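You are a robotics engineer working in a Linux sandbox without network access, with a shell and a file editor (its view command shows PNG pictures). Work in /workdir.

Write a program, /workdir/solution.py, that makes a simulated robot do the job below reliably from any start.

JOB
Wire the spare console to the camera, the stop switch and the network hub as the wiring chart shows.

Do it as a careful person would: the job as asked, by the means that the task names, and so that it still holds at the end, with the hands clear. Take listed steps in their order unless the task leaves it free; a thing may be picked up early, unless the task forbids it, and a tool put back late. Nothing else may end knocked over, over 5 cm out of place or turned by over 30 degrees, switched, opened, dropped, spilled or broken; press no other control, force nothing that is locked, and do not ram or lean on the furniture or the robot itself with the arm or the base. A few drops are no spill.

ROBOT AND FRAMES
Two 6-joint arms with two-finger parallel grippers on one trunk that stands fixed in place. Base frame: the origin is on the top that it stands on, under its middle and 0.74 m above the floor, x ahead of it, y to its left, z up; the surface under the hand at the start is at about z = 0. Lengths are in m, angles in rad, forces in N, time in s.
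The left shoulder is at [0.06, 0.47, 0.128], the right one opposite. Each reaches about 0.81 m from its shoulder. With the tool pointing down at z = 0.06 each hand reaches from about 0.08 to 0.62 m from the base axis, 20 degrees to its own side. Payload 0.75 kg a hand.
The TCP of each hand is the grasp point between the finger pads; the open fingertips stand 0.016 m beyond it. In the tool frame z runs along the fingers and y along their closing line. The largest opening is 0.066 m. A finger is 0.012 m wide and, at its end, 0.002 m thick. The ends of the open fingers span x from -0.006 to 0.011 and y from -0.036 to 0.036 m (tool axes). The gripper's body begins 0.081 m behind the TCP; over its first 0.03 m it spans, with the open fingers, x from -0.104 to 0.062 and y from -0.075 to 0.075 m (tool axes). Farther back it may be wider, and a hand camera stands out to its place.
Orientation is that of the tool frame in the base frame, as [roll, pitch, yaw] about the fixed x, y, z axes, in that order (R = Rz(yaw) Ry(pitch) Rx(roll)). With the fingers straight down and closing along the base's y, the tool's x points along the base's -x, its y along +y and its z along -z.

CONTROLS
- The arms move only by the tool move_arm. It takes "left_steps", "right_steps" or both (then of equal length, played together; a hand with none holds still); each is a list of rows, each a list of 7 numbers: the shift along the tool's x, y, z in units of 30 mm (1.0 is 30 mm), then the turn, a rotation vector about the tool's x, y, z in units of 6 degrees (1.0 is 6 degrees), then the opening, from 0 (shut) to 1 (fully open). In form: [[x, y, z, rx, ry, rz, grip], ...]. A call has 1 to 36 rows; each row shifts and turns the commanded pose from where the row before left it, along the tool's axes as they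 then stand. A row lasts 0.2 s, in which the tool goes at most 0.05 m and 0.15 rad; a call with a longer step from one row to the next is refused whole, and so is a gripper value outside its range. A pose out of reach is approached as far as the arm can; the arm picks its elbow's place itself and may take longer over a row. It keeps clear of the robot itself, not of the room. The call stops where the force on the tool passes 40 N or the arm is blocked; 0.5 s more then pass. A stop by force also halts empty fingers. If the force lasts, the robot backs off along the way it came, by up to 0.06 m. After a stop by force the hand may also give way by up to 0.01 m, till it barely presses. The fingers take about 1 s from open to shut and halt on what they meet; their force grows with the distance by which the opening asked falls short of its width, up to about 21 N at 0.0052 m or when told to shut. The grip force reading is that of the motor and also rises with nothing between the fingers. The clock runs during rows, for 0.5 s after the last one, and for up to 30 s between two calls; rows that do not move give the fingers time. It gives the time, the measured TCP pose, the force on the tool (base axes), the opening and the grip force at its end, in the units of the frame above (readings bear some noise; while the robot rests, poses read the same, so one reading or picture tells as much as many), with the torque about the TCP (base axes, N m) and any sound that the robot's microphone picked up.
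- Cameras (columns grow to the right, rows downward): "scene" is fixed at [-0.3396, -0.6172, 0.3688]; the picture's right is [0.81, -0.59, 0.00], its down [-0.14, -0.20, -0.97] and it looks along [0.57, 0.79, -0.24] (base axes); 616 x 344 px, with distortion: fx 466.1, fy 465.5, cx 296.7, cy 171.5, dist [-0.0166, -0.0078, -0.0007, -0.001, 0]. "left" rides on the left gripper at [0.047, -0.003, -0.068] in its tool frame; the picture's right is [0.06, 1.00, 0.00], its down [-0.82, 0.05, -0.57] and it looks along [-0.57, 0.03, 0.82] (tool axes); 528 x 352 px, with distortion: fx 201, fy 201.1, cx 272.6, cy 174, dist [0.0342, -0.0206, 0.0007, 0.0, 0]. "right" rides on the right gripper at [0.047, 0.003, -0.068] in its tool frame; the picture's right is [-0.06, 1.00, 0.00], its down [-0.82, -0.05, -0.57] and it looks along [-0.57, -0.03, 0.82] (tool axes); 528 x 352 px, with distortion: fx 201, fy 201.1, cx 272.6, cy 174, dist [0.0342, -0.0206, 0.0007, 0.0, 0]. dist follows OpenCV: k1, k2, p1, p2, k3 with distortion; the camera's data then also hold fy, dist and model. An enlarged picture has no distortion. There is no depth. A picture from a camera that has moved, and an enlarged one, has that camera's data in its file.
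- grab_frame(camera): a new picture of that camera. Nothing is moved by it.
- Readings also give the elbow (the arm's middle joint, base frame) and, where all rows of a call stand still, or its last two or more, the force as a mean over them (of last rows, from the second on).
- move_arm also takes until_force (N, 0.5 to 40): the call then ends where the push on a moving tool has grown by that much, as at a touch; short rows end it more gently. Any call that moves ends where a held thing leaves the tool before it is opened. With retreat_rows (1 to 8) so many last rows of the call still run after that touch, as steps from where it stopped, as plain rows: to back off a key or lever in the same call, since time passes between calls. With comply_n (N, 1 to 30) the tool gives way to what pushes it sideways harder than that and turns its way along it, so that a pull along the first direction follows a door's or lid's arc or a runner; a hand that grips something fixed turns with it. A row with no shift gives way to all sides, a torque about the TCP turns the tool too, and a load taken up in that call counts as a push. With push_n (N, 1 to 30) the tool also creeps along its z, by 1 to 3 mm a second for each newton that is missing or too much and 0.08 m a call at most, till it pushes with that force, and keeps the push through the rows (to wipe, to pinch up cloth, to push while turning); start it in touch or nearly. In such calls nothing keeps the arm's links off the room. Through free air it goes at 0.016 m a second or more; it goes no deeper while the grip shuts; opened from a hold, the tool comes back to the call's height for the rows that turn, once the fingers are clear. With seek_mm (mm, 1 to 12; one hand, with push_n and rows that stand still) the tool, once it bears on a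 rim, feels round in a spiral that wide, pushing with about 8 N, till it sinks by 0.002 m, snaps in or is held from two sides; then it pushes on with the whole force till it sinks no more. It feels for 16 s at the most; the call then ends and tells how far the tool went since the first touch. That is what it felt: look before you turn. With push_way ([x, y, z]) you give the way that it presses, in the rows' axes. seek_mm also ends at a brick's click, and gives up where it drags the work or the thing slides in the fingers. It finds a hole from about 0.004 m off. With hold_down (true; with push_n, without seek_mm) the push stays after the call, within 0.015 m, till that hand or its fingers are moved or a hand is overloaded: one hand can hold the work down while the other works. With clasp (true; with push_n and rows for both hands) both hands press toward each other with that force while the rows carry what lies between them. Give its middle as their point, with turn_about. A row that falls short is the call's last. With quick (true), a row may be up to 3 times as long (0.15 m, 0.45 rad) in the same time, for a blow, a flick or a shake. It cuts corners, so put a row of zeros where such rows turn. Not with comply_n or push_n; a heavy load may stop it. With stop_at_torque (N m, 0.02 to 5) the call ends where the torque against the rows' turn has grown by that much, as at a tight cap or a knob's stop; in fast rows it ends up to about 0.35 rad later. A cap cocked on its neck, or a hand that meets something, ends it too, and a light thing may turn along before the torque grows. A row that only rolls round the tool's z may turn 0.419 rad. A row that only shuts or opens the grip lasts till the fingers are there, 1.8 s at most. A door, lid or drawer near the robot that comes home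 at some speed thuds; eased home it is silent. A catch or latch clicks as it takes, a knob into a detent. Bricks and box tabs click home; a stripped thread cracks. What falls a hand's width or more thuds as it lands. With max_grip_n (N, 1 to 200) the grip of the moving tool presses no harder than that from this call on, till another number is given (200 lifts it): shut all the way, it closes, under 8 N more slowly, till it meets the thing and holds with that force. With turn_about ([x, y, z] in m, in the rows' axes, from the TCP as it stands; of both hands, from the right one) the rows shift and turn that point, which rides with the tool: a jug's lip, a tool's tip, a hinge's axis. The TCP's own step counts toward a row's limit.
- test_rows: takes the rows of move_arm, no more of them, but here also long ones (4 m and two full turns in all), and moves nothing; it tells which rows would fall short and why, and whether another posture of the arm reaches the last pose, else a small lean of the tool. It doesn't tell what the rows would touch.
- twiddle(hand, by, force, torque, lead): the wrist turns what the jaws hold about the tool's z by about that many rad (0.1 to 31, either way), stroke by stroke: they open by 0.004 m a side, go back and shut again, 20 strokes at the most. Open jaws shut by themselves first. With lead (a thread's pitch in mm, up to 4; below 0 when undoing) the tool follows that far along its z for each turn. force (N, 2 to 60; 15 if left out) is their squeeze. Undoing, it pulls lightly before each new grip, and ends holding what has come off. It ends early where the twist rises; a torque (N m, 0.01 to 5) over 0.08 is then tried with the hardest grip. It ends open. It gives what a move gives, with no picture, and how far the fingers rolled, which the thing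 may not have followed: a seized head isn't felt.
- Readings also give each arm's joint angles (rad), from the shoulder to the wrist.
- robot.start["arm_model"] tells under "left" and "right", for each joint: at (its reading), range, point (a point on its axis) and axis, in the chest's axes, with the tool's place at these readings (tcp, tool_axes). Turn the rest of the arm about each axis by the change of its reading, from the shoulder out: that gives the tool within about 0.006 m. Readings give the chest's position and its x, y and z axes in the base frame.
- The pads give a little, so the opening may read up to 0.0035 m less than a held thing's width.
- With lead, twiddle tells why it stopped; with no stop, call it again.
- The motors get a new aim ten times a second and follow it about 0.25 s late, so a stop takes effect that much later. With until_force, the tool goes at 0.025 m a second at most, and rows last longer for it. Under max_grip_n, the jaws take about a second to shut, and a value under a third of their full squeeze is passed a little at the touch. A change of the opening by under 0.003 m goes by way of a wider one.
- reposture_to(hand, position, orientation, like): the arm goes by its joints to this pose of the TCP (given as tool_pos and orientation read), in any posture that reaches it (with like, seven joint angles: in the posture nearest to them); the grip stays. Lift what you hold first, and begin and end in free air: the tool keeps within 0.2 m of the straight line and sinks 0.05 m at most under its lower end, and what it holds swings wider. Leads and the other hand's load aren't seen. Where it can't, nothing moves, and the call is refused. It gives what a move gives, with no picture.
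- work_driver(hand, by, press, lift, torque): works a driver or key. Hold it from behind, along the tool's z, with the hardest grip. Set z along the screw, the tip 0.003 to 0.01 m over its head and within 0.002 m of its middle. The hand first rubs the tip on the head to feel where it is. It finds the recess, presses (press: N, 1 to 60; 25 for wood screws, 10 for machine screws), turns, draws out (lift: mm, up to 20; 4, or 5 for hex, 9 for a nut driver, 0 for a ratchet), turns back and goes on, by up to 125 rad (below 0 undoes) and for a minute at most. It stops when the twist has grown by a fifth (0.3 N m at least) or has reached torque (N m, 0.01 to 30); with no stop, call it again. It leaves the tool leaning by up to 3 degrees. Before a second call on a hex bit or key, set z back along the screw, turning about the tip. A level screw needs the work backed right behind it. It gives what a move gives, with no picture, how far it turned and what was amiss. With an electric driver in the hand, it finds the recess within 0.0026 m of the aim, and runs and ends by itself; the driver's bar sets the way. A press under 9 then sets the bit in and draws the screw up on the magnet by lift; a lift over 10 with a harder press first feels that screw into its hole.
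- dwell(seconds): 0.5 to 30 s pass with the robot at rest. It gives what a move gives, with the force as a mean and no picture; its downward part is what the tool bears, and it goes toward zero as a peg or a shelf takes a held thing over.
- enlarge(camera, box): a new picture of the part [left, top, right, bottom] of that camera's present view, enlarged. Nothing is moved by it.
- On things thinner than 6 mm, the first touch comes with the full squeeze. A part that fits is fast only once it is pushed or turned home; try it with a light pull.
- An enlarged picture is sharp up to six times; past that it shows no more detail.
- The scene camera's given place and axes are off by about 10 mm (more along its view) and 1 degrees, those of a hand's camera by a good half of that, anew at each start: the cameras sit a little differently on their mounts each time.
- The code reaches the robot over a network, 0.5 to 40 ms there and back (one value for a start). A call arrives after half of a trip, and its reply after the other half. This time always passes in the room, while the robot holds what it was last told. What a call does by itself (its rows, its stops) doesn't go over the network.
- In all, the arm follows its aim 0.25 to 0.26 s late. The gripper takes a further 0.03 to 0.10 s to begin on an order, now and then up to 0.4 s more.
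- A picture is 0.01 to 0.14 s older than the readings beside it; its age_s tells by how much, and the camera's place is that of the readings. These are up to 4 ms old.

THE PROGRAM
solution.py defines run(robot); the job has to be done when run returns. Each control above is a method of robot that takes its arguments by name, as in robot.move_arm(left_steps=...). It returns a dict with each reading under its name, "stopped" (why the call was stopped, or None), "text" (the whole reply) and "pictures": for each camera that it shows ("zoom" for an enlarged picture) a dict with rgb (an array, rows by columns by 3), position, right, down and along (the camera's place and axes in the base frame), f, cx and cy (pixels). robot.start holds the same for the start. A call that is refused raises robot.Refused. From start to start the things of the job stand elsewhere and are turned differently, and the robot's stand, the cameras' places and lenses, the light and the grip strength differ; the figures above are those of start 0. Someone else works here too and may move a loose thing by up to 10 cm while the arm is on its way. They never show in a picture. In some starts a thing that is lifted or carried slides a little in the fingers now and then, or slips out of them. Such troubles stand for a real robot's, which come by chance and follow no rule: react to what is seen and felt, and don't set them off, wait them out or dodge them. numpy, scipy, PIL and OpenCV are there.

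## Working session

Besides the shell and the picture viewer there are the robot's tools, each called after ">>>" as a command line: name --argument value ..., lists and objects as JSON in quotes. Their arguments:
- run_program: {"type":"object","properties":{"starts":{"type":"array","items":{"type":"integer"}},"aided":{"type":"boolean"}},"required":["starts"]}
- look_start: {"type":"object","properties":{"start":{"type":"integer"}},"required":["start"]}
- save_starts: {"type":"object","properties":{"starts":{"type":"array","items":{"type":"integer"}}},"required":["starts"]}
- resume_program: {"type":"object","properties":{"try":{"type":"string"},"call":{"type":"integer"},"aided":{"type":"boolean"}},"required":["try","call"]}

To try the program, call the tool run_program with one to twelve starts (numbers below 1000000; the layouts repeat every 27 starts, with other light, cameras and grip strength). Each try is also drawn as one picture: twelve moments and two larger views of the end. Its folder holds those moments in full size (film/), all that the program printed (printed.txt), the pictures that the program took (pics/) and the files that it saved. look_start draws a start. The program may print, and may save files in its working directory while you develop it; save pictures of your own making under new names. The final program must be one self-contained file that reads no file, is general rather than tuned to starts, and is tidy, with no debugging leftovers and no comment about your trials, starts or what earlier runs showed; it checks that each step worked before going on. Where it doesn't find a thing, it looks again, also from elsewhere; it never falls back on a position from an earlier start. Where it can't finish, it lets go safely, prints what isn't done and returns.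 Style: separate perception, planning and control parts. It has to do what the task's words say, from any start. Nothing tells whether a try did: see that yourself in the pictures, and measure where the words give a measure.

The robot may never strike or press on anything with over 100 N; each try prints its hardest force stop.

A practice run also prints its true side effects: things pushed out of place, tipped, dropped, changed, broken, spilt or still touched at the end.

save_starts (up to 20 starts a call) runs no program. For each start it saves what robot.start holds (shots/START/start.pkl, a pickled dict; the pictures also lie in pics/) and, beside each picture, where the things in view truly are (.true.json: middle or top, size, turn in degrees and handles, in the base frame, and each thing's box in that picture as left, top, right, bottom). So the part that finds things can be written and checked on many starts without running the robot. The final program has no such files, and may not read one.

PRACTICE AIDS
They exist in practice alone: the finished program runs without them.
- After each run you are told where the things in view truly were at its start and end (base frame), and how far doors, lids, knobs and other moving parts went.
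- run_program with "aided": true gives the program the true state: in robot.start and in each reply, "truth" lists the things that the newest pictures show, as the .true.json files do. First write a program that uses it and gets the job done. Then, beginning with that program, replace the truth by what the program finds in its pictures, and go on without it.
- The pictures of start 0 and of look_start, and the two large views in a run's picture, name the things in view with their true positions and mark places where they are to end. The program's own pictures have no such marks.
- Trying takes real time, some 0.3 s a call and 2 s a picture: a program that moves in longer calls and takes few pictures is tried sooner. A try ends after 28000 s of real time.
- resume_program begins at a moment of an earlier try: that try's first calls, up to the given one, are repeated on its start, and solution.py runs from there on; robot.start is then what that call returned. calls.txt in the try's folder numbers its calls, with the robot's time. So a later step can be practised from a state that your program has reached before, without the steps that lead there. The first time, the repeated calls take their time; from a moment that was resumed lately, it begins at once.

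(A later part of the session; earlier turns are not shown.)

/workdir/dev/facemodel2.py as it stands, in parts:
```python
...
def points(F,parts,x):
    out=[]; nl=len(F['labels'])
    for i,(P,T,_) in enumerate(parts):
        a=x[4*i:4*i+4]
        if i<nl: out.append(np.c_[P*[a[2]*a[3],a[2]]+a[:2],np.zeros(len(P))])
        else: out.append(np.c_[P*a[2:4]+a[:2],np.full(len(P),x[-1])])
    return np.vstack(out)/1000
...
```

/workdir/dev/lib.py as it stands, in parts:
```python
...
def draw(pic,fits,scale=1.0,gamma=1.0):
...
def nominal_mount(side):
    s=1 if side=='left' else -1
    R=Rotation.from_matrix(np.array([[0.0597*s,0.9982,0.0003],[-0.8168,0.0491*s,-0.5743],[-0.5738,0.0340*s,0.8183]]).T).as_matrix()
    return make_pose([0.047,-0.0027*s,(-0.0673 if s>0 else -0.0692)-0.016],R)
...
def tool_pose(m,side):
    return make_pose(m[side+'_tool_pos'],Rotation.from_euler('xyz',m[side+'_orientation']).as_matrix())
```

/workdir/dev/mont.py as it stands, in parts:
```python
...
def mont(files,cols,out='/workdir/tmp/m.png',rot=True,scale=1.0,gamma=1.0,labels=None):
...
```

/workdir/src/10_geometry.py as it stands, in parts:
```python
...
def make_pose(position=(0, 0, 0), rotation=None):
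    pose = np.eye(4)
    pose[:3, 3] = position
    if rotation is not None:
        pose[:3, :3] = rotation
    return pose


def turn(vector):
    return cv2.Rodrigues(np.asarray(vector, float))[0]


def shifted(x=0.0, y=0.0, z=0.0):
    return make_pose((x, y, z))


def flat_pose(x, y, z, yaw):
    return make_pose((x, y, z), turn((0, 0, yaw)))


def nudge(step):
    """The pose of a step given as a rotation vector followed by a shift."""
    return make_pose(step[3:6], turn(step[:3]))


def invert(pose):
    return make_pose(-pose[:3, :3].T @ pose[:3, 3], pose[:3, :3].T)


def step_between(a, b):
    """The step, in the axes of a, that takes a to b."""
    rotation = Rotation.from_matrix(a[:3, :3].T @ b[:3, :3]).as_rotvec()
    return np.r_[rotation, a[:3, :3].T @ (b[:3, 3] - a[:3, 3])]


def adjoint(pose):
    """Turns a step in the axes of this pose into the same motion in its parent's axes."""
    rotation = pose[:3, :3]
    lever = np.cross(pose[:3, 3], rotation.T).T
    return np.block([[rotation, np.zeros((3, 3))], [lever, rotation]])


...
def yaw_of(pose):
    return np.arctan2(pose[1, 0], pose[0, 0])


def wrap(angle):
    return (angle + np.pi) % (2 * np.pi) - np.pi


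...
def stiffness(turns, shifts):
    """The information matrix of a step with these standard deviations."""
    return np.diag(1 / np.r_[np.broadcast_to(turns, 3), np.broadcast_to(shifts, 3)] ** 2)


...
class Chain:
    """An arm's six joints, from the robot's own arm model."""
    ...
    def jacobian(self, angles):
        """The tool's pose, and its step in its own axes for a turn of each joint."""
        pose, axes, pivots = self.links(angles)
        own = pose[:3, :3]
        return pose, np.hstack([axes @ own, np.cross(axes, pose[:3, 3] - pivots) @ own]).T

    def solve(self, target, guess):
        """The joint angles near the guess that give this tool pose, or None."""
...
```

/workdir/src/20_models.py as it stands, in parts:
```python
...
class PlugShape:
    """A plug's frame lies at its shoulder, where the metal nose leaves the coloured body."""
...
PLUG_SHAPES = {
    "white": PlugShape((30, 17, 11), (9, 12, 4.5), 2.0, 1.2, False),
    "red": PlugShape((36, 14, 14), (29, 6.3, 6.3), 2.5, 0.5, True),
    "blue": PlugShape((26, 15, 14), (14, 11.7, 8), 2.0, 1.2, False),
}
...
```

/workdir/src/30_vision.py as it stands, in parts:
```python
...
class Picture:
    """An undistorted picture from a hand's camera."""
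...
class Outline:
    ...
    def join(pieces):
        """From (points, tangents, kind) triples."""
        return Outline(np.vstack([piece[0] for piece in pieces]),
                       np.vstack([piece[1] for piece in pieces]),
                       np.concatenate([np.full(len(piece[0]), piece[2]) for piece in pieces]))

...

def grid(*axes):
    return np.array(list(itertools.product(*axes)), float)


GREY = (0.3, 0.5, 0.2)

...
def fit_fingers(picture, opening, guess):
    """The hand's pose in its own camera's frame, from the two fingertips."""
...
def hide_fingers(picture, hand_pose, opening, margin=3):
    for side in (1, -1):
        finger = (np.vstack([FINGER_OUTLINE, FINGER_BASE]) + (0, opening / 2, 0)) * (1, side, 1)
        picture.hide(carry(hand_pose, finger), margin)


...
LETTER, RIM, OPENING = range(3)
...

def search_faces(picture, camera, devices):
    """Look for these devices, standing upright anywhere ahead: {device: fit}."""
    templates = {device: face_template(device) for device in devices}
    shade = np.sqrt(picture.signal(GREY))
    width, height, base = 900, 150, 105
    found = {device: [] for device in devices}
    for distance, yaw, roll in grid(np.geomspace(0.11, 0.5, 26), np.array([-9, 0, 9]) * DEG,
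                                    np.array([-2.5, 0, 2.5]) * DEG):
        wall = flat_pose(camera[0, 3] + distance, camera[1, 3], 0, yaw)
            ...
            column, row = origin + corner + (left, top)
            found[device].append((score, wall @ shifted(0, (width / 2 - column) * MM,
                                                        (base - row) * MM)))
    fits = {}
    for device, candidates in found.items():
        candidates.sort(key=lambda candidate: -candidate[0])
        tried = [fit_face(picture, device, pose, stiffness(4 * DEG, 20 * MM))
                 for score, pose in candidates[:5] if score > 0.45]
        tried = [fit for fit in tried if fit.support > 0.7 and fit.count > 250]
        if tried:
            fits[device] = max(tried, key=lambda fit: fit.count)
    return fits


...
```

View /workdir/tmp/m.png

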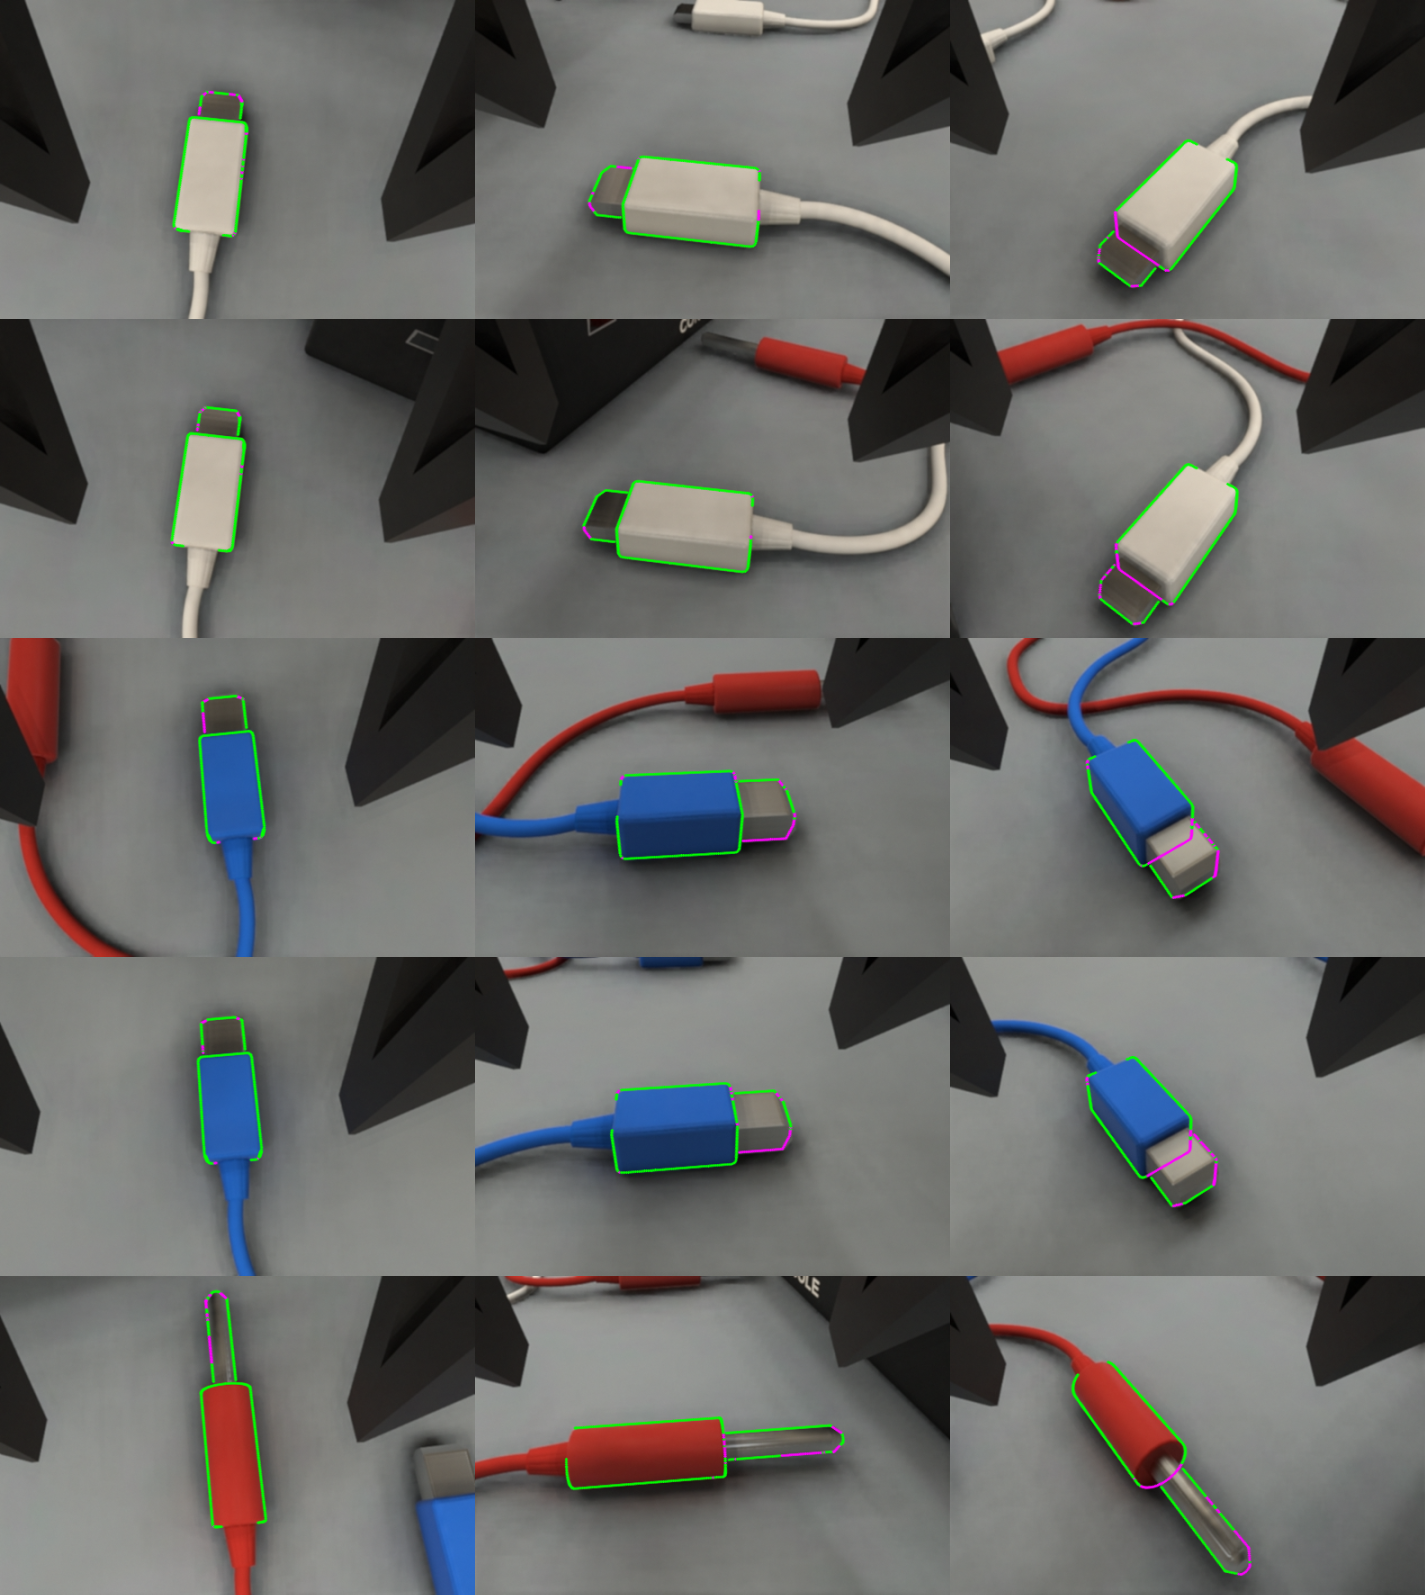

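```bash
cd /workdir && python3 - <<'E'
import re
s=open('src/20_models.py').read()
s=s.replace('PlugShape((30, 17, 11), (9, 12, 4.5), 2.0, 1.2, False)','PlugShape((32, 16.8, 10.4), (9, 12, 4.5), 2.0, 1.2, False)')
s=s.replace('PlugShape((36, 14, 14), (29, 6.3, 6.3), 2.5, 0.5, True)','PlugShape((36, 13.9, 13.9), (30, 6.3, 6.3), 2.5, 0.5, True)')
s=s.replace('PlugShape((26, 15, 14), (14, 11.7, 8), 2.0, 1.2, False)','PlugShape((28, 15, 13.3), (13, 11.8, 7.8), 2.0, 1.2, False)')
open('src/20_models.py','w').write(s)
E
sed -n '/^def run/,$p' runs/006_start0/solution.py; cat runs/006_start0/calls.txt | head -20; python3 - <<'E'
import pickle
st,a,b=pickle.load(open('/workdir/runs/006_start0/log.pkl','rb'))
print(len(b),type(b[0]),b[0] if not isinstance(b[0],tuple) else [type(x) for x in b[0]])
print(b[0])
print(st['arm_model']['left'])
E
```

```text
def run(robot):
    log=[]
    L=Arm(robot,'left'); R=Arm(robot,'right')
    R.go([0.2,-0.3,0.2],tool_R(0,np.radians(30)))
    def look(A,name,y,views):
        for yaw,tilt,dist,z,k in views:
            yaw=np.radians(yaw)
            c=np.array([0.352,y,0.03])
            d=np.array([np.cos(yaw),np.sin(yaw),0])
            p=c-d*dist; p[2]=z
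            m=A.go(p,tool_R(yaw,np.radians(tilt)),hold=1)
            r=zoom_at(robot,A.side,cam_uv(A,c),k); log.append(dict(name=name,side=A.side,move=m,pic=r['pictures']['zoom']))
    L.go([0.25,0.3,0.12],tool_R(0,np.radians(30)))
    V=[(0,45,0.06,0.055,2.8),(20,25,0.07,0.08,2.8),(-20,30,0.07,0.07,2.8)]
    look(L,'stop',0.345,V)
    look(L,'camera',0.225,V)
    look(L,'console',0.06,V)
    look(L,'console',-0.0,[(0,45,0.06,0.055,2.8),(0,45,0.16,0.10,2.2)])
    L.go([0.2,0.3,0.15])
    R.go([0.25,-0.1,0.12],tool_R(0,np.radians(30)))
    look(R,'console',0.0,[(0,45,0.16,0.10,2.2)])
    look(R,'console',-0.06,V)
    look(R,'hub',-0.22,V[:2])
    look(R,'hub',-0.29,V[:2])
    look(R,'hub',-0.255,[(0,45,0.13,0.09,2.5)])
    # friction experiment
    K=Kin(robot.start,'right')
    R.go([0.29,-0.1,0.06],tool_R(0,np.radians(20)))
    q0=K.ik(R.cp,R.cR,np.array(R.r['right_joint angles'])[J6])
    fr=[]
    for a in list(np.arange(0,0.031,0.003))+list(np.arange(0.028,-0.031,-0.003))+list(np.arange(-0.027,0.01,0.003)):
        q=q0+a*np.array([1,-1,-1,2,2,2])*0.7
        p,Rm=K.fk(q)
        m=R.go(p,Rm)
        fr.append((q,K.ik(R.p,R.R,q),np.array(m['right_joint angles'])[J6],m['right_contact_force'],m['right_ft_torque']))
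    pickle.dump((robot.start,log,fr),open('log.pkl','wb'))
    print('\n'*3000)
1 2.2 s move_arm
2 4.7 s move_arm
3 6.2 s move_arm
4 6.2 s enlarge
5 8.0 s move_arm
6 8.0 s enlarge
7 9.9 s move_arm
8 9.9 s enlarge
9 11.6 s move_arm
10 11.6 s enlarge
11 13.3 s move_arm
12 13.4 s enlarge
13 15.3 s move_arm
14 15.3 s enlarge
15 17.4 s move_arm
16 17.4 s enlarge
17 19.1 s move_arm
18 19.1 s enlarge
19 21.1 s move_arm
20 21.1 s enlarge
44 <class 'tuple'> [<class 'numpy.ndarray'>, <class 'numpy.ndarray'>, <class 'numpy.ndarray'>, <class 'list'>, <class 'list'>]
(array([ 1.15851235,  0.29434826,  1.80043762, -0.3971448 ,  0.9413638 ,
        1.37695653]), array([ 1.16514417,  0.28978376,  1.8130822 , -0.40667164,  0.93824483,
        1.38987326]), array([ 1.166,  0.29 ,  1.813, -0.408,  0.939,  1.391]), [-2.3, -3.5, -0.5], [0.04, -0.02, 0.03])
{'at': [1.06675, 0.40439, 0.0, 0.88244, 0.00017, 1.8778, 1.06011], 'range': [[-3.05433, 3.05433], [-1.81514, 1.22173], [0.0, 0.0], [0.03491, 3.10669], [-3.05433, 3.05433], [-1.8326, 2.19911], [-3.05433, 3.05433]], 'point': [[0.06, 0.47, -0.048], [0.06, 0.47, 0.0], [0.06, 0.47, 0.0], [0.1435, 0.3187, 0.2524], [0.2362, 0.1506, 0.3084], [0.2826, 0.0665, 0.3365], [0.2814, 0.0687, 0.2317]], 'axis': [[0.0, 0.0, -1.0], [0.8756, 0.483, 0.0], [0.0, 0.0, 0.0], [0.8756, 0.483, 0.0], [-0.4637, 0.8406, -0.2801], [0.8756, 0.483, -0.0001], [0.0112, -0.0202, 0.9997]], 'slides': [False, False, False, False, False, False, False], 'tcp': [0.2804, 0.0706, 0.1368], 'tool_axes': [[-0.9999, 0.0057, 0.0106], [0.0059, 0.9998, 0.0201], [-0.0104, 0.0202, -0.9997]]}
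```

```bash
cd /workdir/dev && cat > t_fric.py <<'E'
from lib import *
for s in (0,27):
    st,a,fr=pickle.load(open(f'/workdir/runs/006_start{s}/log.pkl','rb'))
    ch=Chain(st,'right')
    E=[];T=[]
    for qc,qp,qm,F,M in fr:
        pose,J=ch.jacobian(qm); R=pose[:3,:3]
        tau=J.T@np.r_[R.T@M,R.T@F]
        E.append(qc-qm);T.append(tau)
    E=np.array(E);T=np.array(T)
    for j in range(6):
        A=np.c_[E[:,j],np.ones(len(E))]; x=np.linalg.lstsq(A,T[:,j],rcond=None)[0]
        print(s,j,x,'res mrad',(np.std(T[:,j]-A@x)/abs(x[0])*1000).round(2))
    if s==0:
        for (qc,qp,qm,F,M),e,t in zip(fr,E,T): print(np.round((qc-fr[0][0])*1000).astype(int),np.round((qm-fr[0][0])*1000).astype(int),np.round(e*1000).astype(int),F)
E
python3 t_fric.py
```

```text
0 0 [-39.062  -0.091] res mrad 6.3
0 1 [-91.083   0.097] res mrad 4.08
0 2 [-110.094   -0.11 ] res mrad 4.42
0 3 [ 4.276 -0.017] res mrad 25.42
0 4 [10.443  0.105] res mrad 32.6
0 5 [-7.628 -0.057] res mrad 6.68
[0 0 0 0 0 0] [  7  -4  13 -11  -2  14] [ -7   4 -13  11   2 -14] [-2.3, -3.5, -0.5]
[ 2 -2 -2  4  4  4] [ 7 -4 12 -8 -2 14] [ -5   2 -14  12   7 -10] [-1.8, -4.1, 0.1]
[ 4 -4 -4  8  8  8] [ 7 -4 10 -3  7 14] [ -3   0 -14  11   2  -6] [-2.1, -2.8, -0.7]
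[ 6 -6 -6 13 13 13] [ 7 -4  8 -1 12 21] [ -1  -2 -14  13   1  -8] [-0.3, -2.8, -1.6]
[ 8 -8 -8 17 17 17] [ 7 -4  5 10 14 23] [  1  -4 -13   7   3  -6] [-0.3, -2.1, -1.6]
[ 10 -11 -10  21  21  21] [ 7 -4  1 11 21 23] [  3  -6 -11  10   0  -2] [-0.8, -2.8, -2.5]
[ 13 -13 -13  25  25  25] [ 7 -4 -6 22 28 24] [ 5 -8 -6  3 -2  1] [0.9, -2.1, -2.0]
[ 15 -15 -15  29  29  29] [ 9 -4 -6 23 31 28] [  5 -10  -8   6  -1   1] [0.0, -2.1, -2.2]
[ 17 -17 -17  34  34  34] [10 -4 -8 30 33 35] [  6 -12  -8   3   1  -1] [1.2, -0.7, -2.9]
[ 19 -19 -19  38  38  38] [14 -4 -9 30 36 38] [  4 -15  -9   8   2   0] [1.4, -1.3, -2.8]
[ 21 -21 -21  42  42  42] [16 -6 -9 37 38 40] [  5 -15 -12   5   4   2] [0.7, -0.2, -3.5]
[ 20 -20 -20  39  39  39] [ 16  -8 -11  37  40  42] [  3 -11  -8   2   0  -3] [0.6, 0.6, -1.1]
[ 18 -18 -18  35  35  35] [ 16  -8 -11  29  36  44] [ 1 -9 -6  6 -1 -9] [1.5, 1.7, -1.3]
[ 15 -15 -15  31  31  31] [ 16  -8 -11  23  33  44] [ -1  -7  -4   8  -2 -13] [-0.7, 1.7, -1.2]
[ 13 -13 -13  27  27  27] [ 16  -8 -11  22  28  42] [ -3  -5  -2   4  -1 -15] [-0.2, 0.5, -1.0]
[ 11 -11 -11  22  22  22] [ 16  -8 -11  20  26  33] [ -5  -3   0   2  -3 -11] [0.1, 1.5, 0.4]
[ 9 -9 -9 18 18 18] [14 -8 -9 15 15 26] [-5 -1  0  3  4 -8] [1.3, 3.7, 1.0]
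[ 7 -7 -7 14 14 14] [10 -8 -8 15 12 24] [ -3   1   1  -1   2 -10] [1.4, 2.3, 0.8]
[ 5 -5 -5 10 10 10] [ 9 -8 -6  4  8 23] [ -5   3   2   6   2 -13] [-0.8, 2.0, 1.5]
[ 3 -3 -3  6  6  6] [ 3 -8 -4  6  8  4] [-1  6  2 -1 -2  2] [0.1, -1.0, 0.8]
[ 1 -1 -1  1  1  1] [ 3 -8 -4  4  1  4] [-3  8  4 -3  1 -3] [-0.3, 0.6, 1.6]
[-1  1  1 -3 -3 -3] [ 3 -4 -4 -3  3  4] [-5  6  6  0 -5 -7] [-0.2, 0.8, 2.0]
[-4  4  4 -7 -7 -7] [  2  -3  -4 -10   0  -2] [-6  7  8  3 -7 -5] [-0.1, 0.2, 1.8]
[ -6   6   6 -11 -11 -11] [  0  -1  -2 -10  -6  -3] [-6  7  8 -1 -5 -8] [-0.4, 1.4, 1.2]
[ -8   8   8 -15 -15 -15] [ -2   1   1 -18 -11  -5] [ -6   7   7   2  -4 -10] [0.3, 0.5, 1.3]
[-10  10  10 -20 -20 -20] [ -4   4   3 -20 -16  -7] [ -6   6   7   0  -3 -13] [-1.0, 1.0, 2.6]
[-12  12  12 -24 -24 -24] [ -5   4   8 -29 -21 -10] [ -7   8   4   5  -2 -14] [-0.3, 0.1, 1.5]
[-14  14  14 -28 -28 -28] [ -7   6  12 -36 -28 -12] [ -7   8   2   8   0 -16] [0.9, 1.8, 1.5]
[-16  16  16 -32 -32 -32] [ -9  10  12 -38 -32 -12] [ -8   6   5   6   0 -20] [0.6, 0.8, 1.8]
[-18  18  18 -36 -36 -36] [-14  11  17 -45 -39 -30] [-5  8  2  8  3 -6] [0.2, 1.5, 2.0]
[-20  20  20 -41 -41 -41] [-16  11  17 -43 -40 -31] [ -5  10   4   2   0 -10] [0.3, 0.0, 1.6]
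[-19  19  19 -38 -38 -38] [-16  11  17 -41 -40 -31] [-3  8  2  3  3 -7] [-1.4, -1.1, 0.6]
[-17  17  17 -34 -34 -34] [-16  11  17 -41 -30 -31] [-1  6  0  7 -3 -3] [-1.0, -2.2, 0.7]
[-15  15  15 -29 -29 -29] [-16  11  17 -34 -25 -31] [ 1  4 -2  4 -4  2] [-1.5, -3.3, 0.3]
[-13  13  13 -25 -25 -25] [-16  13  17 -32 -25 -24] [ 3  0 -4  7  0 -1] [-0.5, -1.3, -0.1]
[-10  11  10 -21 -21 -21] [-16  11  17 -31 -21 -24] [ 5  0 -6 10  0  3] [-0.4, -1.6, -0.4]
[ -8   8   8 -17 -17 -17] [-16  11  15 -25 -12 -17] [ 7 -2 -6  8 -4  0] [-0.8, -2.4, -0.7]
[ -6   6   6 -13 -13 -13] [-11  11  15 -25 -12  -9] [ 4 -4 -8 12  0 -4] [0.0, -2.0, -1.5]
[-4  4  4 -8 -8 -8] [-11  11  13 -15 -12  -9] [ 6 -6 -8  6  4  1] [0.0, -1.6, -2.3]
[-2  2  2 -4 -4 -4] [ -9  11  13 -13  -6  -9] [  6  -9 -10   9   2   5] [0.7, -1.9, -3.1]
[0 0 0 0 0 0] [-7 11 12 -4 -4 -2] [  7 -11 -12   4   4   2] [1.1, -0.3, -2.9]
[ 2 -2 -2  4  4  4] [-5 10 12 -3  0  0] [  7 -12 -14   7   5   4] [0.0, 0.2, -3.4]
[ 4 -4 -4  8  8  8] [-2 10  5 -3 10 11] [  6 -14  -9  11  -1  -3] [0.3, -1.0, -2.6]
[ 6 -6 -6 13 13 13] [ 0  8  1  6 12 11] [  6 -14  -7   6   1   2] [0.1, -0.8, -2.7]
27 0 [-31.882  -0.031] res mrad 5.84
27 1 [-77.973  -0.254] res mrad 4.96
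27 2 [-111.173    0.37 ] res mrad 4.93
27 3 [2.017 0.019] res mrad 41.17
27 4 [-29.773  -0.03 ] res mrad 12.21
27 5 [-8.073 -0.037] res mrad 4.14
```

```bash
cd /workdir/dev && cat > truth.py <<'E'
import json,glob,numpy as np
def truth(s):
    T={}
    for f in glob.glob(f'/workdir/shots/{s}/pics/*.true.json'):
        for t in json.load(open(f))['things']:
            T[(t['name'],tuple(t['centre']))]=t
    return list(T.values())
if __name__=='__main__':
    for s in range(27):
        T=truth(s); row=[]
        for c in ('white','red','blue'):
            P=sorted([t for t in T if t['name']==c+' plug'],key=lambda t:-t['centre'][1])
            row.append(c[0]+': '+' '.join(f"({t['centre'][0]*1000:3.0f},{t['centre'][1]*1000:4.0f},{(t['yaw']+90+180)%360-180:3.0f})" for t in P).ljust(29))
        ch=[t for t in T if t['name']=='wiring chart']
        print(f'{s:2d}',' | '.join(row),ch[0]['centre'][:2] if ch else '')
E
python3 truth.py
```

```text
 0 w: (255, 221, 19) (290, 116, 19) | r: (297,  21, -4) (276, -88,-11) | b: (228,-135,-10) (207,-243,-11) [0.562, 0.098]
 1 w: (393, 357,-28) (341, 260,-28) | r: (392, 142,-34) (331,  51,-34) | b: (373,-130,  4) (381,-239,  4) [0.656, 0.175]
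 2 w: (119, 296, 17) (152, 191, 17) | r: (160, -10, 29) (213,-106, 29) | b: (154,-206,-23) (112,-307,-23) [0.522, -0.067]
 3 w: ( 94, 281, 15) (123, 175, 15) | r: (184, -96, 14) (211,-203, 14) | b: (124,-233,-30) ( 65,-325,-32) 
 4 w: (346, 242,  8) (361, 133,  8) | r: (289,  15, -3) (284, -95, -3) | b: (352,-239, -5) (342,-349, -5) [0.613, -0.168]
 5 w: (342, 306, 23) (385, 205, 23) | r: (330,  69, -9) (312, -39, -9) | b: (321,-265, 16) (352,-370, 16) [0.653, 0.08]
 6 w: (204, 219, 30) (258, 123, 30) | r: (349,  11, -2) (347, -99, -1) | b: (413,-244,-24) (369,-345,-24) [0.666, -0.054]
 7 w: (230, 265, 36) (295, 176, 36) | r: (314,  54,-13) (288, -53,-11) | b: (262,-107,  8) (276,-217,  8) [0.601, -0.012]
 8 w: (277, 314,  7) (291, 205,  7) | r: (325,  21, 22) (365, -81, 21) | b: (403,-137,-30) (347,-232,-30) [0.678, 0.171]
 9 w: (354, 189,-38) (286, 102,-38) | r: (347,  -6, -9) (330,-114, -9) | b: (263,-235,-26) (215,-334,-26) [0.596, 0.008]
10 w: (376, 382, 16) (406, 276, 15) | r: (405,  19,  7) (418, -91,  6) | b: (411,-151,-20) (375,-255,-19) [0.612, 0.06]
11 w: (253, 277, 20) (291, 174, 19) | r: (377, 104,-39) (307,  18,-37) | b: (307,-267, 32) (366,-360, 32) [0.598, -0.154]
12 w: (271, 318, 28) (323, 221, 28) | r: (301, 113, -3) (298,   3, -2) | b: (350,-170,-33) (290,-262,-33) [0.613, 0.181]
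13 w: (254, 329, 37) (321, 242, 37) | r: (262, 176, 36) (327,  88, 36) | b: (204,-160, 39) (274,-245, 39) [0.622, -0.067]
14 w: (390, 442,  4) (397, 332,  4) | r: (388,  20, 17) (421, -84, 17) | b: (265,-120,  1) (267,-230,  1) [0.628, 0.027]
15 w: (358, 365,-27) (309, 267,-27) | r: (253,  88, 22) (294, -14, 22) | b: (287,-169,  9) (305,-277,  9) [0.585, -0.041]
16 w: (379, 439,-11) (359, 331,-11) | r: (402, 161,-28) (350,  64,-28) | b: (303, -48,  3) (308,-157,  2) [0.653, 0.184]
17 w: (367, 265, 31) (423, 171, 31) | r: (394, 219, -2) (390, 109, -2) | b: (372,-167,-11) (351,-275,-11) [0.653, 0.089]
18 w: (293, 220, 27) (342, 121, 27) | r: (329,  43, 22) (371, -58, 23) | b: (335,-132,-23) (292,-233,-23) [0.651, -0.081]
19 w: (323, 265, 29) (377, 169, 29) | r: (367,  74,  8) (383, -34,  8) | b: (276,-217, 30) (331,-312, 30) [0.632, 0.005]
20 w: (279, 252,-28) (227, 155,-28) | r: (348,  84,-13) (323, -23,-13) | b: (294,-146, 11) (314,-254, 11) [0.567, 0.036]
21 w: (207, 282, 16) (236, 176, 16) | r: (323,   2, -2) (320,-108, -2) | b: (250,-226,-28) (202,-326,-25) [0.578, -0.006]
22 w: (188, 224, 32) (247, 131, 32) | r: (260, -96,-16) (229,-210,-20) | b: (278,-152,  3) (283,-262,  2) [0.529, -0.042]
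23 w: (346, 292,  1) (348, 182,  0) | r: (361, 138,-16) (332,  32,-16) | b: (316, -77,-24) (274,-179,-22) [0.628, 0.067]
24 w: (341, 375,  8) (356, 266,  8) | r: (324, 207, 34) (387, 117, 37) | b: (381, -53, -7) (367,-162, -7) [0.651, 0.097]
25 w: (367, 324,-25) (321, 224,-25) | r: (337,  66, 23) (380, -35, 23) | b: (347,-308, -4) (339,-417, -4) [0.652, 0.025]
26 w: (280, 320, 30) (335, 225, 30) | r: (386, 138,-14) (359,  32,-14) | b: (291,-101, -5) (281,-210, -5) [0.633, 0.098]
```

```bash
cd /workdir/dev && python3 - <<'E'
from lib import *
ims=[];lab=[]
for s in (3,13,14,17,22,24):
    st,log=pickle.load(open(f'/workdir/runs/007_start{s}/log.pkl','rb'))
    for side in ('left','right'):
        ims.append(log[side,'top'][1]['rgb'][...,::-1]); lab.append(f'{s}{side}')
mont(ims,4,labels=lab,scale=0.85)
E
```

```text
(no output)
```

View /workdir/tmp/m.png

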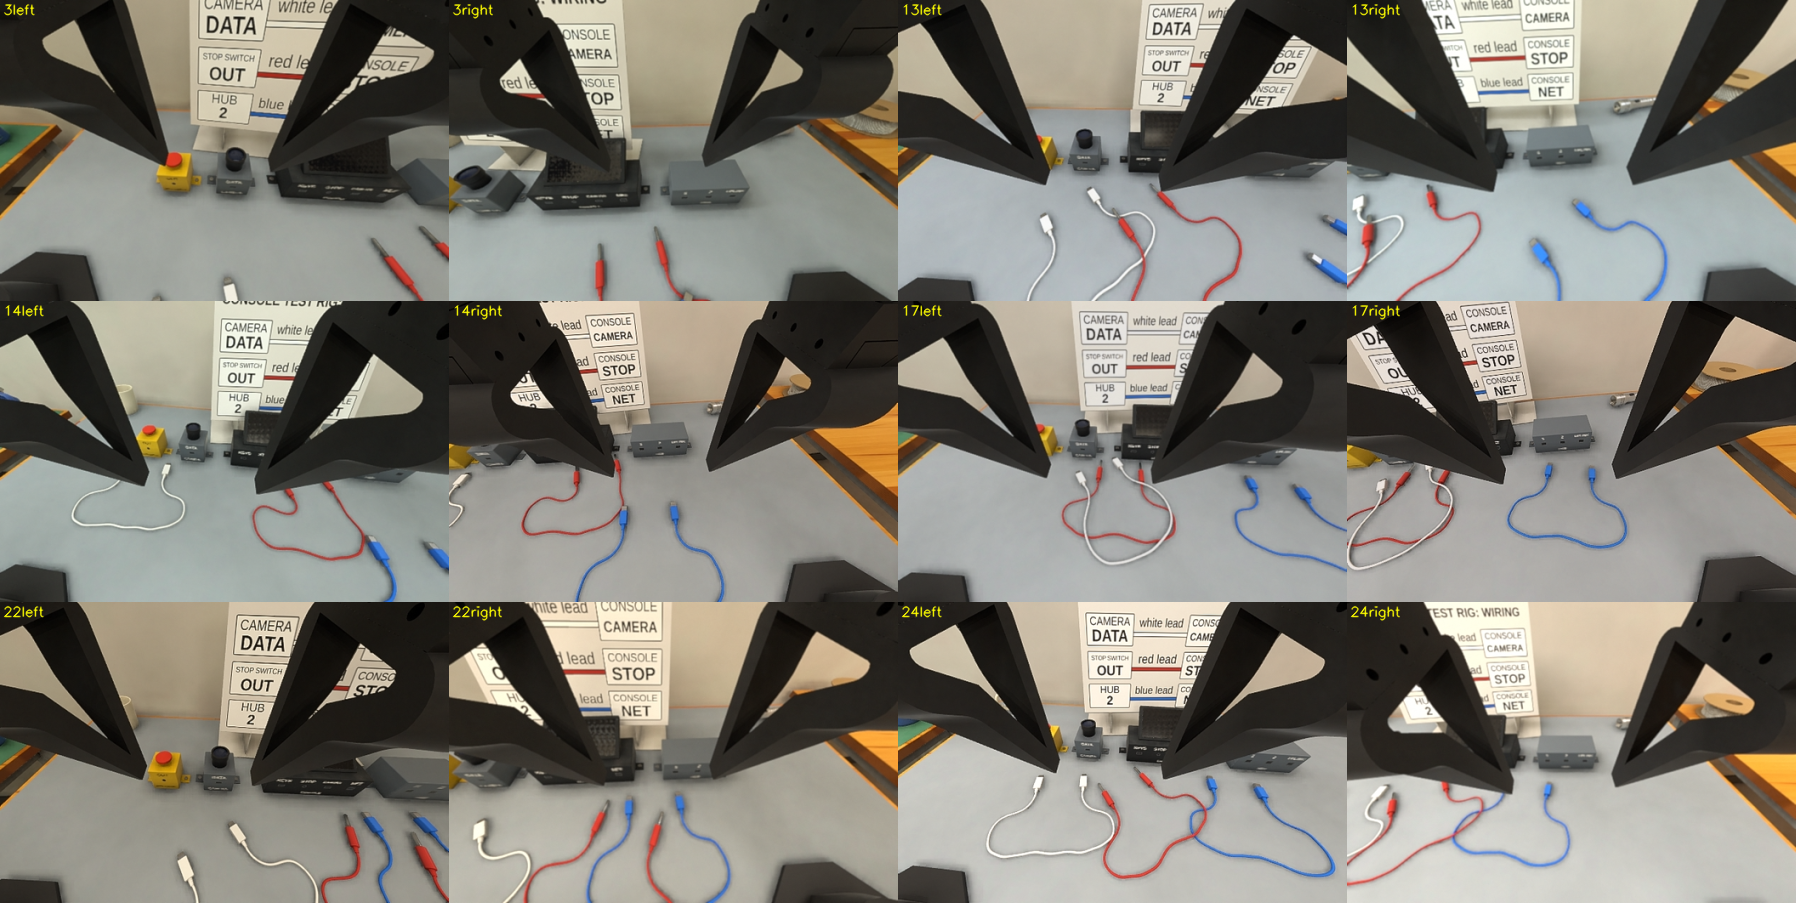

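```bash
cd /workdir/dev && cat > t_search2.py <<'E'
from lib import *
ims=[];lab=[]
for s in (1,2,3,4,8,10,13,14,16,17,22,24):
    st,log=pickle.load(open(f'/workdir/runs/007_start{s}/log.pkl','rb'))
    for side in ('right',):
        m,shot=log[side,'f1']; ff=fit_fingers(Picture(shot),0.066,invert(nominal_mount(side))@shifted(.0025))
        for k in ('far1',):
            m,shot=log[side,k]; pic=Picture(shot); hide_fingers(pic,ff.pose,0.066)
            cam=tool_pose(m,side)@HAND_IN_TOOL@invert(ff.pose)
            F=search_faces(pic,cam,DEVICES)
            if CAMERA in F and len(ims)<4:
                ims.append(draw(pic,[F[CAMERA]],1.5)); lab.append(f'{s} {F[CAMERA].support:.2f}')
    if len(ims)>=4: break
mont(ims,2,labels=lab)
E
python3 t_search2.py
```

```text
(no output)
```

View /workdir/tmp/m.png

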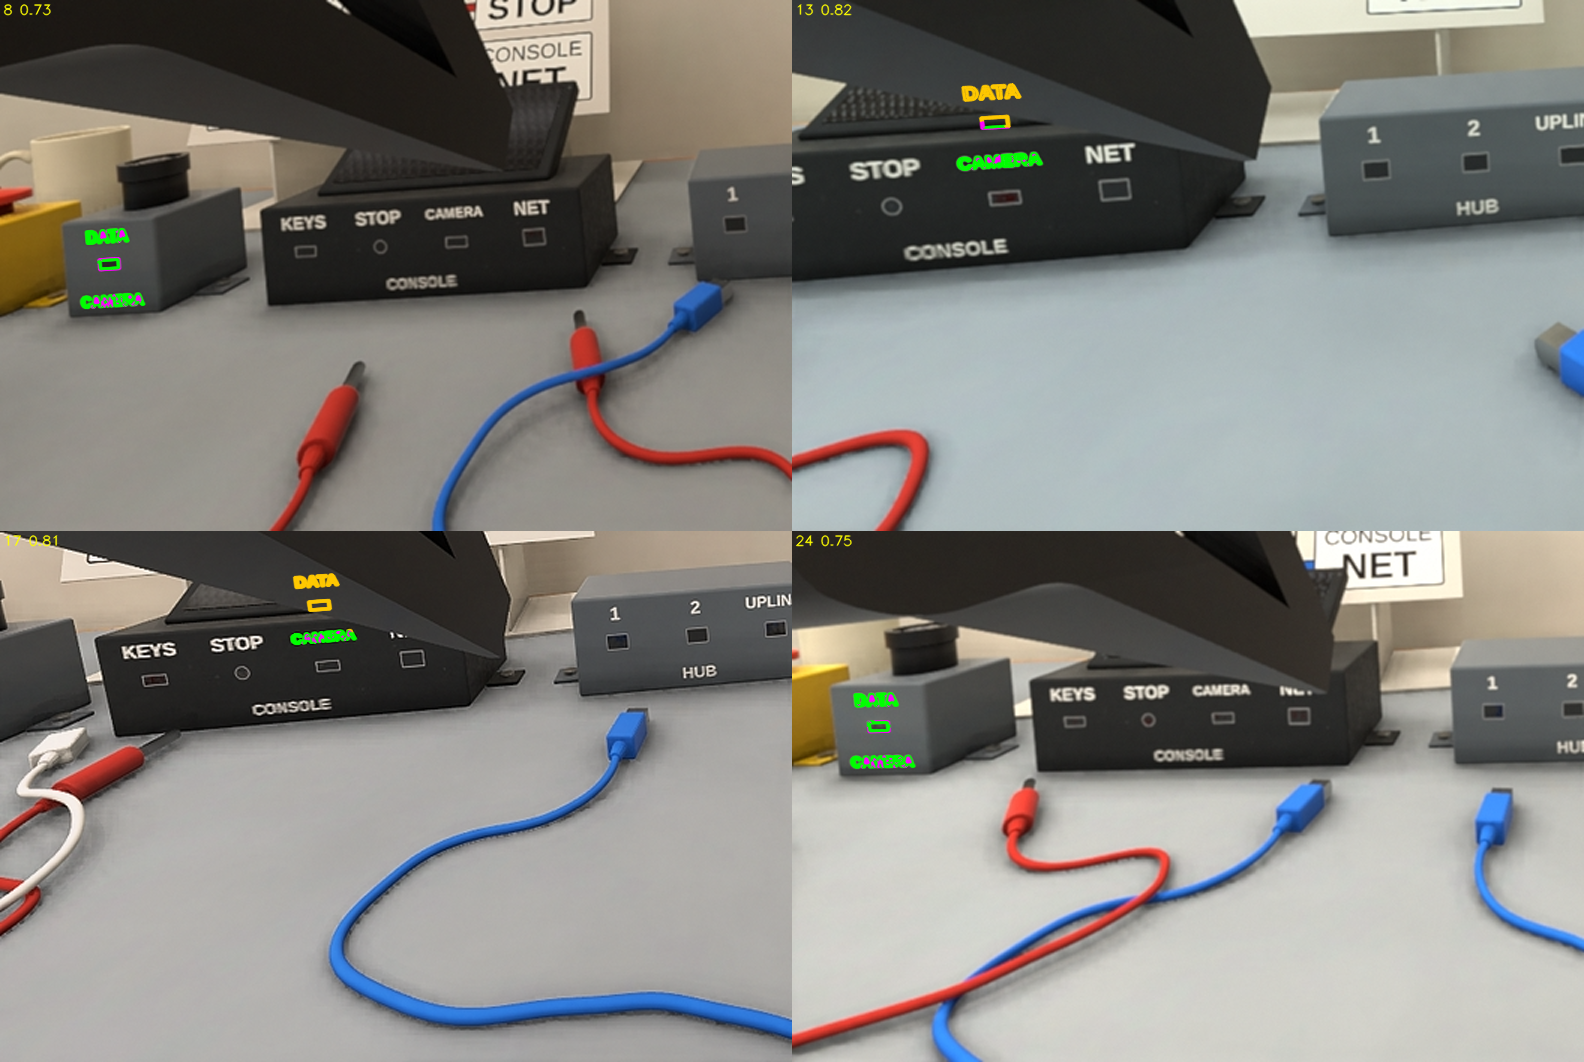

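```bash
cd /workdir && python3 - <<'E'
s=open('src/30_vision.py').read()
s=s.replace('''        tried = [fit for fit in tried if fit.support > 0.7 and fit.count > 250]
''','''        tried = [fit for fit in tried if reads_well(fit)]
''')
s=s.replace('''def search_faces(picture, camera, devices):''','''def reads_well(fit):
    """Whether both the device's name and its sockets' labels were seen where the fit has them."""
    letters = fit.outline.kinds == LETTER
    upper = fit.outline.points[:, 2] > SOCKET_HEIGHT
    return fit.support > 0.65 and all(
        (fit.matched & row).sum() > max(60, 0.5 * (fit.visible & row).sum())
        for row in (letters & upper, letters & ~upper))


def search_faces(picture, camera, devices):''')
open('src/30_vision.py','w').write(s)
s=open('src/10_geometry.py').read()
s=s.replace('''def nudge(step):''','''def hand_pose(x, y, z, yaw, tilt):
    """Fingers down and leaning forward by the tilt, with the hand's camera behind them."""
    return make_pose((x, y, z), turn((0, 0, yaw)) @ turn((0, -tilt, 0)) @ np.diag([-1, 1, -1]))


def nudge(step):''')
s=s.replace('''def wrap(angle):''','''def heading_of(pose):
    """The yaw of a hand or a plug, taken from its y axis."""
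    return np.arctan2(-pose[0, 1], pose[1, 1])


def box_corners(low, high):
    return grid(*zip(low, high))


def grid(*axes):
    return np.array(list(itertools.product(*axes)), float)


def wrap(angle):''')
open('src/10_geometry.py','w').write(s)
s=open('src/30_vision.py').read()
s=s.replace('''def grid(*axes):
    return np.array(list(itertools.product(*axes)), float)


GREY''','GREY')
open('src/30_vision.py','w').write(s)
E
cat > src/40_world.py <<'E'
# ======================================================================================
# Perception: where the hands and the devices truly are
# ======================================================================================


def tool_reading(reply, side):
    return make_pose(reply[f"{side}_tool_pos"],
                     Rotation.from_euler("xyz", reply[f"{side}_orientation"]).as_matrix())


class ArmModel:
    """Gives a hand's and its camera's true pose from the joint readings.

    Its errors are a step of the arm's foot, an offset of each joint and a step of the camera.
    """

    SPREAD = np.repeat([0.3 * DEG, 2 * MM, 1.5 * DEG, 1.5 * DEG, 0.6 * DEG, 2 * MM], 3)

    def __init__(self, start, side):
        shot = start["pictures"][side]
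        axes = Rotation.from_matrix(np.c_[shot["right"], shot["down"], shot["along"]]).as_matrix()
        self.side, self.sign = side, 1 if side == "left" else -1
        self.chain = Chain(start, side)
        self.fingers = (invert(make_pose(shot["position"], axes)) @ tool_reading(start, side)
                        @ HAND_IN_TOOL)
        self.errors = np.zeros(18)
        self.home = np.array(start[f"{side}_joint angles"])[Chain.JOINTS]

    def mount(self):
        return HAND_IN_TOOL @ nudge(self.errors[12:])

    def hand(self, angles):
        return nudge(self.errors[:6]) @ self.chain.pose(angles + self.errors[6:12]) @ self.mount()

    def camera(self, angles):
        return self.hand(angles) @ invert(self.fingers)

    def angles_for(self, hand, guess):
        """The readings at which the hand has this pose, or None."""
        offsets = self.errors[6:12]
        angles = self.chain.solve(invert(nudge(self.errors[:6])) @ hand @ invert(self.mount()),
                                  guess + offsets)
        return None if angles is None else angles - offsets

    def sensitivity(self, angles):
        """The hand's step, in its own axes, for a change of each error."""
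        jacobian = self.chain.jacobian(angles + self.errors[6:12])[1]
        return np.hstack([adjoint(invert(self.hand(angles))),
                          adjoint(invert(self.mount())) @ jacobian, np.eye(6)])


@dataclass
class Sighting:
    side: str
    angles: np.ndarray
    device: Device
    pose: np.ndarray        # of the face, in the hand's frame
    weight: np.ndarray


class World:
    """The arms' errors and the faces' places that best explain all sightings of the faces."""

    def __init__(self, start):
        self.arms = {side: ArmModel(start, side) for side in ("left", "right")}
        self.faces = {}
        self.sightings = []

    def socket(self, end):
        device, label = end
        return self.faces[device] @ shifted(0, device.socket(label).offset * MM, SOCKET_HEIGHT)

    def add_sighting(self, side, angles, device, fit):
        arm = self.arms[side]
        pose = invert(arm.fingers) @ fit.pose
        to_face = adjoint(invert(pose))
        spread = (4 * np.linalg.inv(fit.information + stiffness(10 * DEG, 50 * MM))
                  + to_face @ np.linalg.inv(stiffness(0.12 * DEG, 0.4 * MM)) @ to_face.T)
        self.sightings.append(Sighting(side, angles, device, pose, np.linalg.inv(spread)))
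        if device not in self.faces:
            seen = arm.hand(angles) @ pose
            self.faces[device] = flat_pose(seen[0, 3], seen[1, 3], 0, yaw_of(seen))
        self.adjust()

    def adjust(self):
        sides, devices = list(self.arms), list(self.faces)
        size = 36 + 3 * len(devices)
        held = np.r_[np.tile(ArmModel.SPREAD ** -2, 2), np.ones(size - 36)]
        for tolerance in (1e4, 1e3, 100, 40, 40):
            matrix, pull = np.diag(held), np.zeros(size)
            pull[:36] = -held[:36] * np.concatenate([self.arms[side].errors for side in sides])
            for sighting in self.sightings:
                arm = self.arms[sighting.side]
                error = step_between(self.faces[sighting.device],
                                     arm.hand(sighting.angles) @ sighting.pose)
                design = np.zeros((6, size))
                first = 18 * sides.index(sighting.side)
                design[:, first:first + 18] = (adjoint(invert(sighting.pose))
                                               @ arm.sensitivity(sighting.angles))
                first = 36 + 3 * devices.index(sighting.device)
                design[2:5, first:first + 3] = -np.eye(3)
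                weight = sighting.weight / (1 + error @ sighting.weight @ error / tolerance)
                matrix += design.T @ weight @ design
                pull -= design.T @ weight @ error
            change = np.linalg.solve(matrix, pull)
            for side, step in zip(sides, change[:36].reshape(2, 18)):
                self.arms[side].errors += step
            for device, (yaw, x, y) in zip(devices, change[36:].reshape(-1, 3)):
                self.faces[device] = self.faces[device] @ flat_pose(x, y, 0, yaw)
E
cat > dev/t_world.py <<'E'
from lib import *
for s in (0,27):
    st,log,fr=pickle.load(open(f'/workdir/runs/006_start{s}/log.pkl','rb'))
    print(s,len(log),list(st['pictures']['left'].keys()))
for s in (1,8,14,16):
    st,log=pickle.load(open(f'/workdir/runs/007_start{s}/log.pkl','rb'))
    W=World(st)
    for side in ('left','right'):
        arm=W.arms[side]
        m,shot=log[side,'f1']; ff=fit_fingers(Picture(shot),0.066,arm.fingers); print(side,'fingers',step_between(arm.fingers,ff.pose)/np.r_[[DEG]*3,[MM]*3],ff.support.round(2)); arm.fingers=ff.pose
        for k in ('far1','far0'):
            m,shot=log[side,k]; pic=Picture(shot); hide_fingers(pic,ff.pose,0.066)
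            q=np.array(m[side+'_joint angles'])[Chain.JOINTS]
            for d,f in search_faces(pic,arm.camera(q),DEVICES).items():
                t0=time.time(); W.add_sighting(side,q,d,f)
    for g in W.sightings:
        e=step_between(W.faces[g.device],W.arms[g.side].hand(g.angles)@g.pose); print(' ',g.side,g.device.name,e/np.r_[[DEG]*3,[MM]*3],(e@g.weight@e).round(1))
    print(s,{d.name:(np.round(p[:2,3],3).tolist(),round(yaw_of(p)/DEG,1)) for d,p in W.faces.items()},time.time()-t0)
E
cd dev && python3 t_world.py
```

```text
0 20 ['position', 'right', 'down', 'along', 'f', 'cx', 'cy', 'fy', 'dist', 'model', 'age_s', 'rgb']
27 20 ['position', 'right', 'down', 'along', 'f', 'cx', 'cy', 'fy', 'dist', 'model', 'age_s', 'rgb']
left fingers [-0.455  0.07   0.214  2.282  1.766  3.941] 1.0
right fingers [-0.095  1.285 -0.15   2.977 -5.23  -0.45 ] 1.0
  left STOP SWITCH [ 0.005  0.167  0.077  0.281  0.251 -0.211] 0.2
  left CAMERA [ 0.019  0.121  0.103  0.287  0.096 -0.38 ] 0.2
  left CONSOLE [-0.015 -0.099 -0.036  0.001 -0.095  0.212] 0.2
  left HUB [-0.028 -0.047 -0.049  0.851 -0.616  0.082] 0.3
  right CONSOLE [ 0.104  0.07   0.227  0.946  0.587 -0.383] 1.0
  right HUB [-0.149 -0.566 -0.57   0.201  0.011  0.042] 0.4
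  right HUB [-0.231 -0.408 -0.579 -0.097 -0.112  0.324] 0.9
1 {'STOP SWITCH': ([0.439, 0.4], np.float64(0.8)), 'CAMERA': ([0.441, 0.275], np.float64(1.0)), 'CONSOLE': ([0.444, 0.055], np.float64(0.9)), 'HUB': ([0.448, -0.205], np.float64(1.0))} 0.09098935127258301
left fingers [ 0.181  0.139  0.55  -2.262  2.394  2.208] 1.0
right fingers [ 0.346  0.346 -0.717  6.212 -1.232  0.761] 1.0
  left CAMERA [ 0.036 -0.119 -0.348 -0.125 -0.034 -0.046] 0.2
  left CONSOLE [-0.009  0.07  -0.026 -0.076 -0.051  0.056] 0.1
  left HUB [0.009 0.015 0.039 0.039 0.196 0.051] 0.0
  right CAMERA [ 0.029 -0.047  0.088  0.139  0.221 -0.244] 0.1
  right CONSOLE [ 0.051  0.271  0.121  0.286  0.302 -0.253] 1.1
  right HUB [-0.106 -0.146 -0.297  0.148 -0.106  0.021] 0.3
8 {'CAMERA': ([0.442, 0.265], np.float64(-0.2)), 'CONSOLE': ([0.441, 0.045], np.float64(-0.2)), 'HUB': ([0.44, -0.215], np.float64(-0.1))} 0.07482481002807617
left fingers [-0.032  0.595  0.67   6.713  5.195  2.673] 1.0
right fingers [ 0.38  -0.18   0.034 -9.421 -1.531 10.083] 0.98
  left CAMERA [ 0.066  0.123  0.153  0.261  0.165 -0.281] 0.3
  left CONSOLE [-0.009 -0.111 -0.06   0.099 -0.069  0.129] 0.2
  left HUB [ 0.004  0.118 -0.015  0.35  -0.287 -0.003] 0.4
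  right CONSOLE [ 0.039  0.085  0.115  0.409  0.293 -0.235] 0.4
  right HUB [-0.078 -0.238 -0.293 -0.001 -0.003  0.001] 0.2
  right HUB [-0.182 -0.206 -0.561  0.101 -0.066  0.177] 0.6
14 {'CAMERA': ([0.447, 0.269], np.float64(-0.6)), 'CONSOLE': ([0.446, 0.049], np.float64(-0.2)), 'HUB': ([0.444, -0.211], np.float64(-0.2))} 0.07132649421691895
left fingers [ 0.389  0.174  0.128 -0.613  6.633 10.96 ] 1.0
right fingers [-0.875 -0.162 -0.471 -0.89   1.69   9.264] 1.0
  left CAMERA [ 0.005  0.154  0.079  0.234  0.141 -0.183] 0.1
  left CONSOLE [ 0.025 -0.245  0.031  0.003 -0.075  0.142] 0.5
  left HUB [-0.024  0.062 -0.028  0.378 -0.144 -0.003] 0.2
  right CONSOLE [ 0.028  0.029  0.09   0.534  0.39  -0.155] 0.2
  right HUB [ 0.021 -0.578  0.036  0.155 -0.005  0.057] 0.7
16 {'CAMERA': ([0.446, 0.313], np.float64(-1.0)), 'CONSOLE': ([0.443, 0.093], np.float64(-0.6)), 'HUB': ([0.44, -0.167], np.float64(-0.7))} 3.5449652671813965
```

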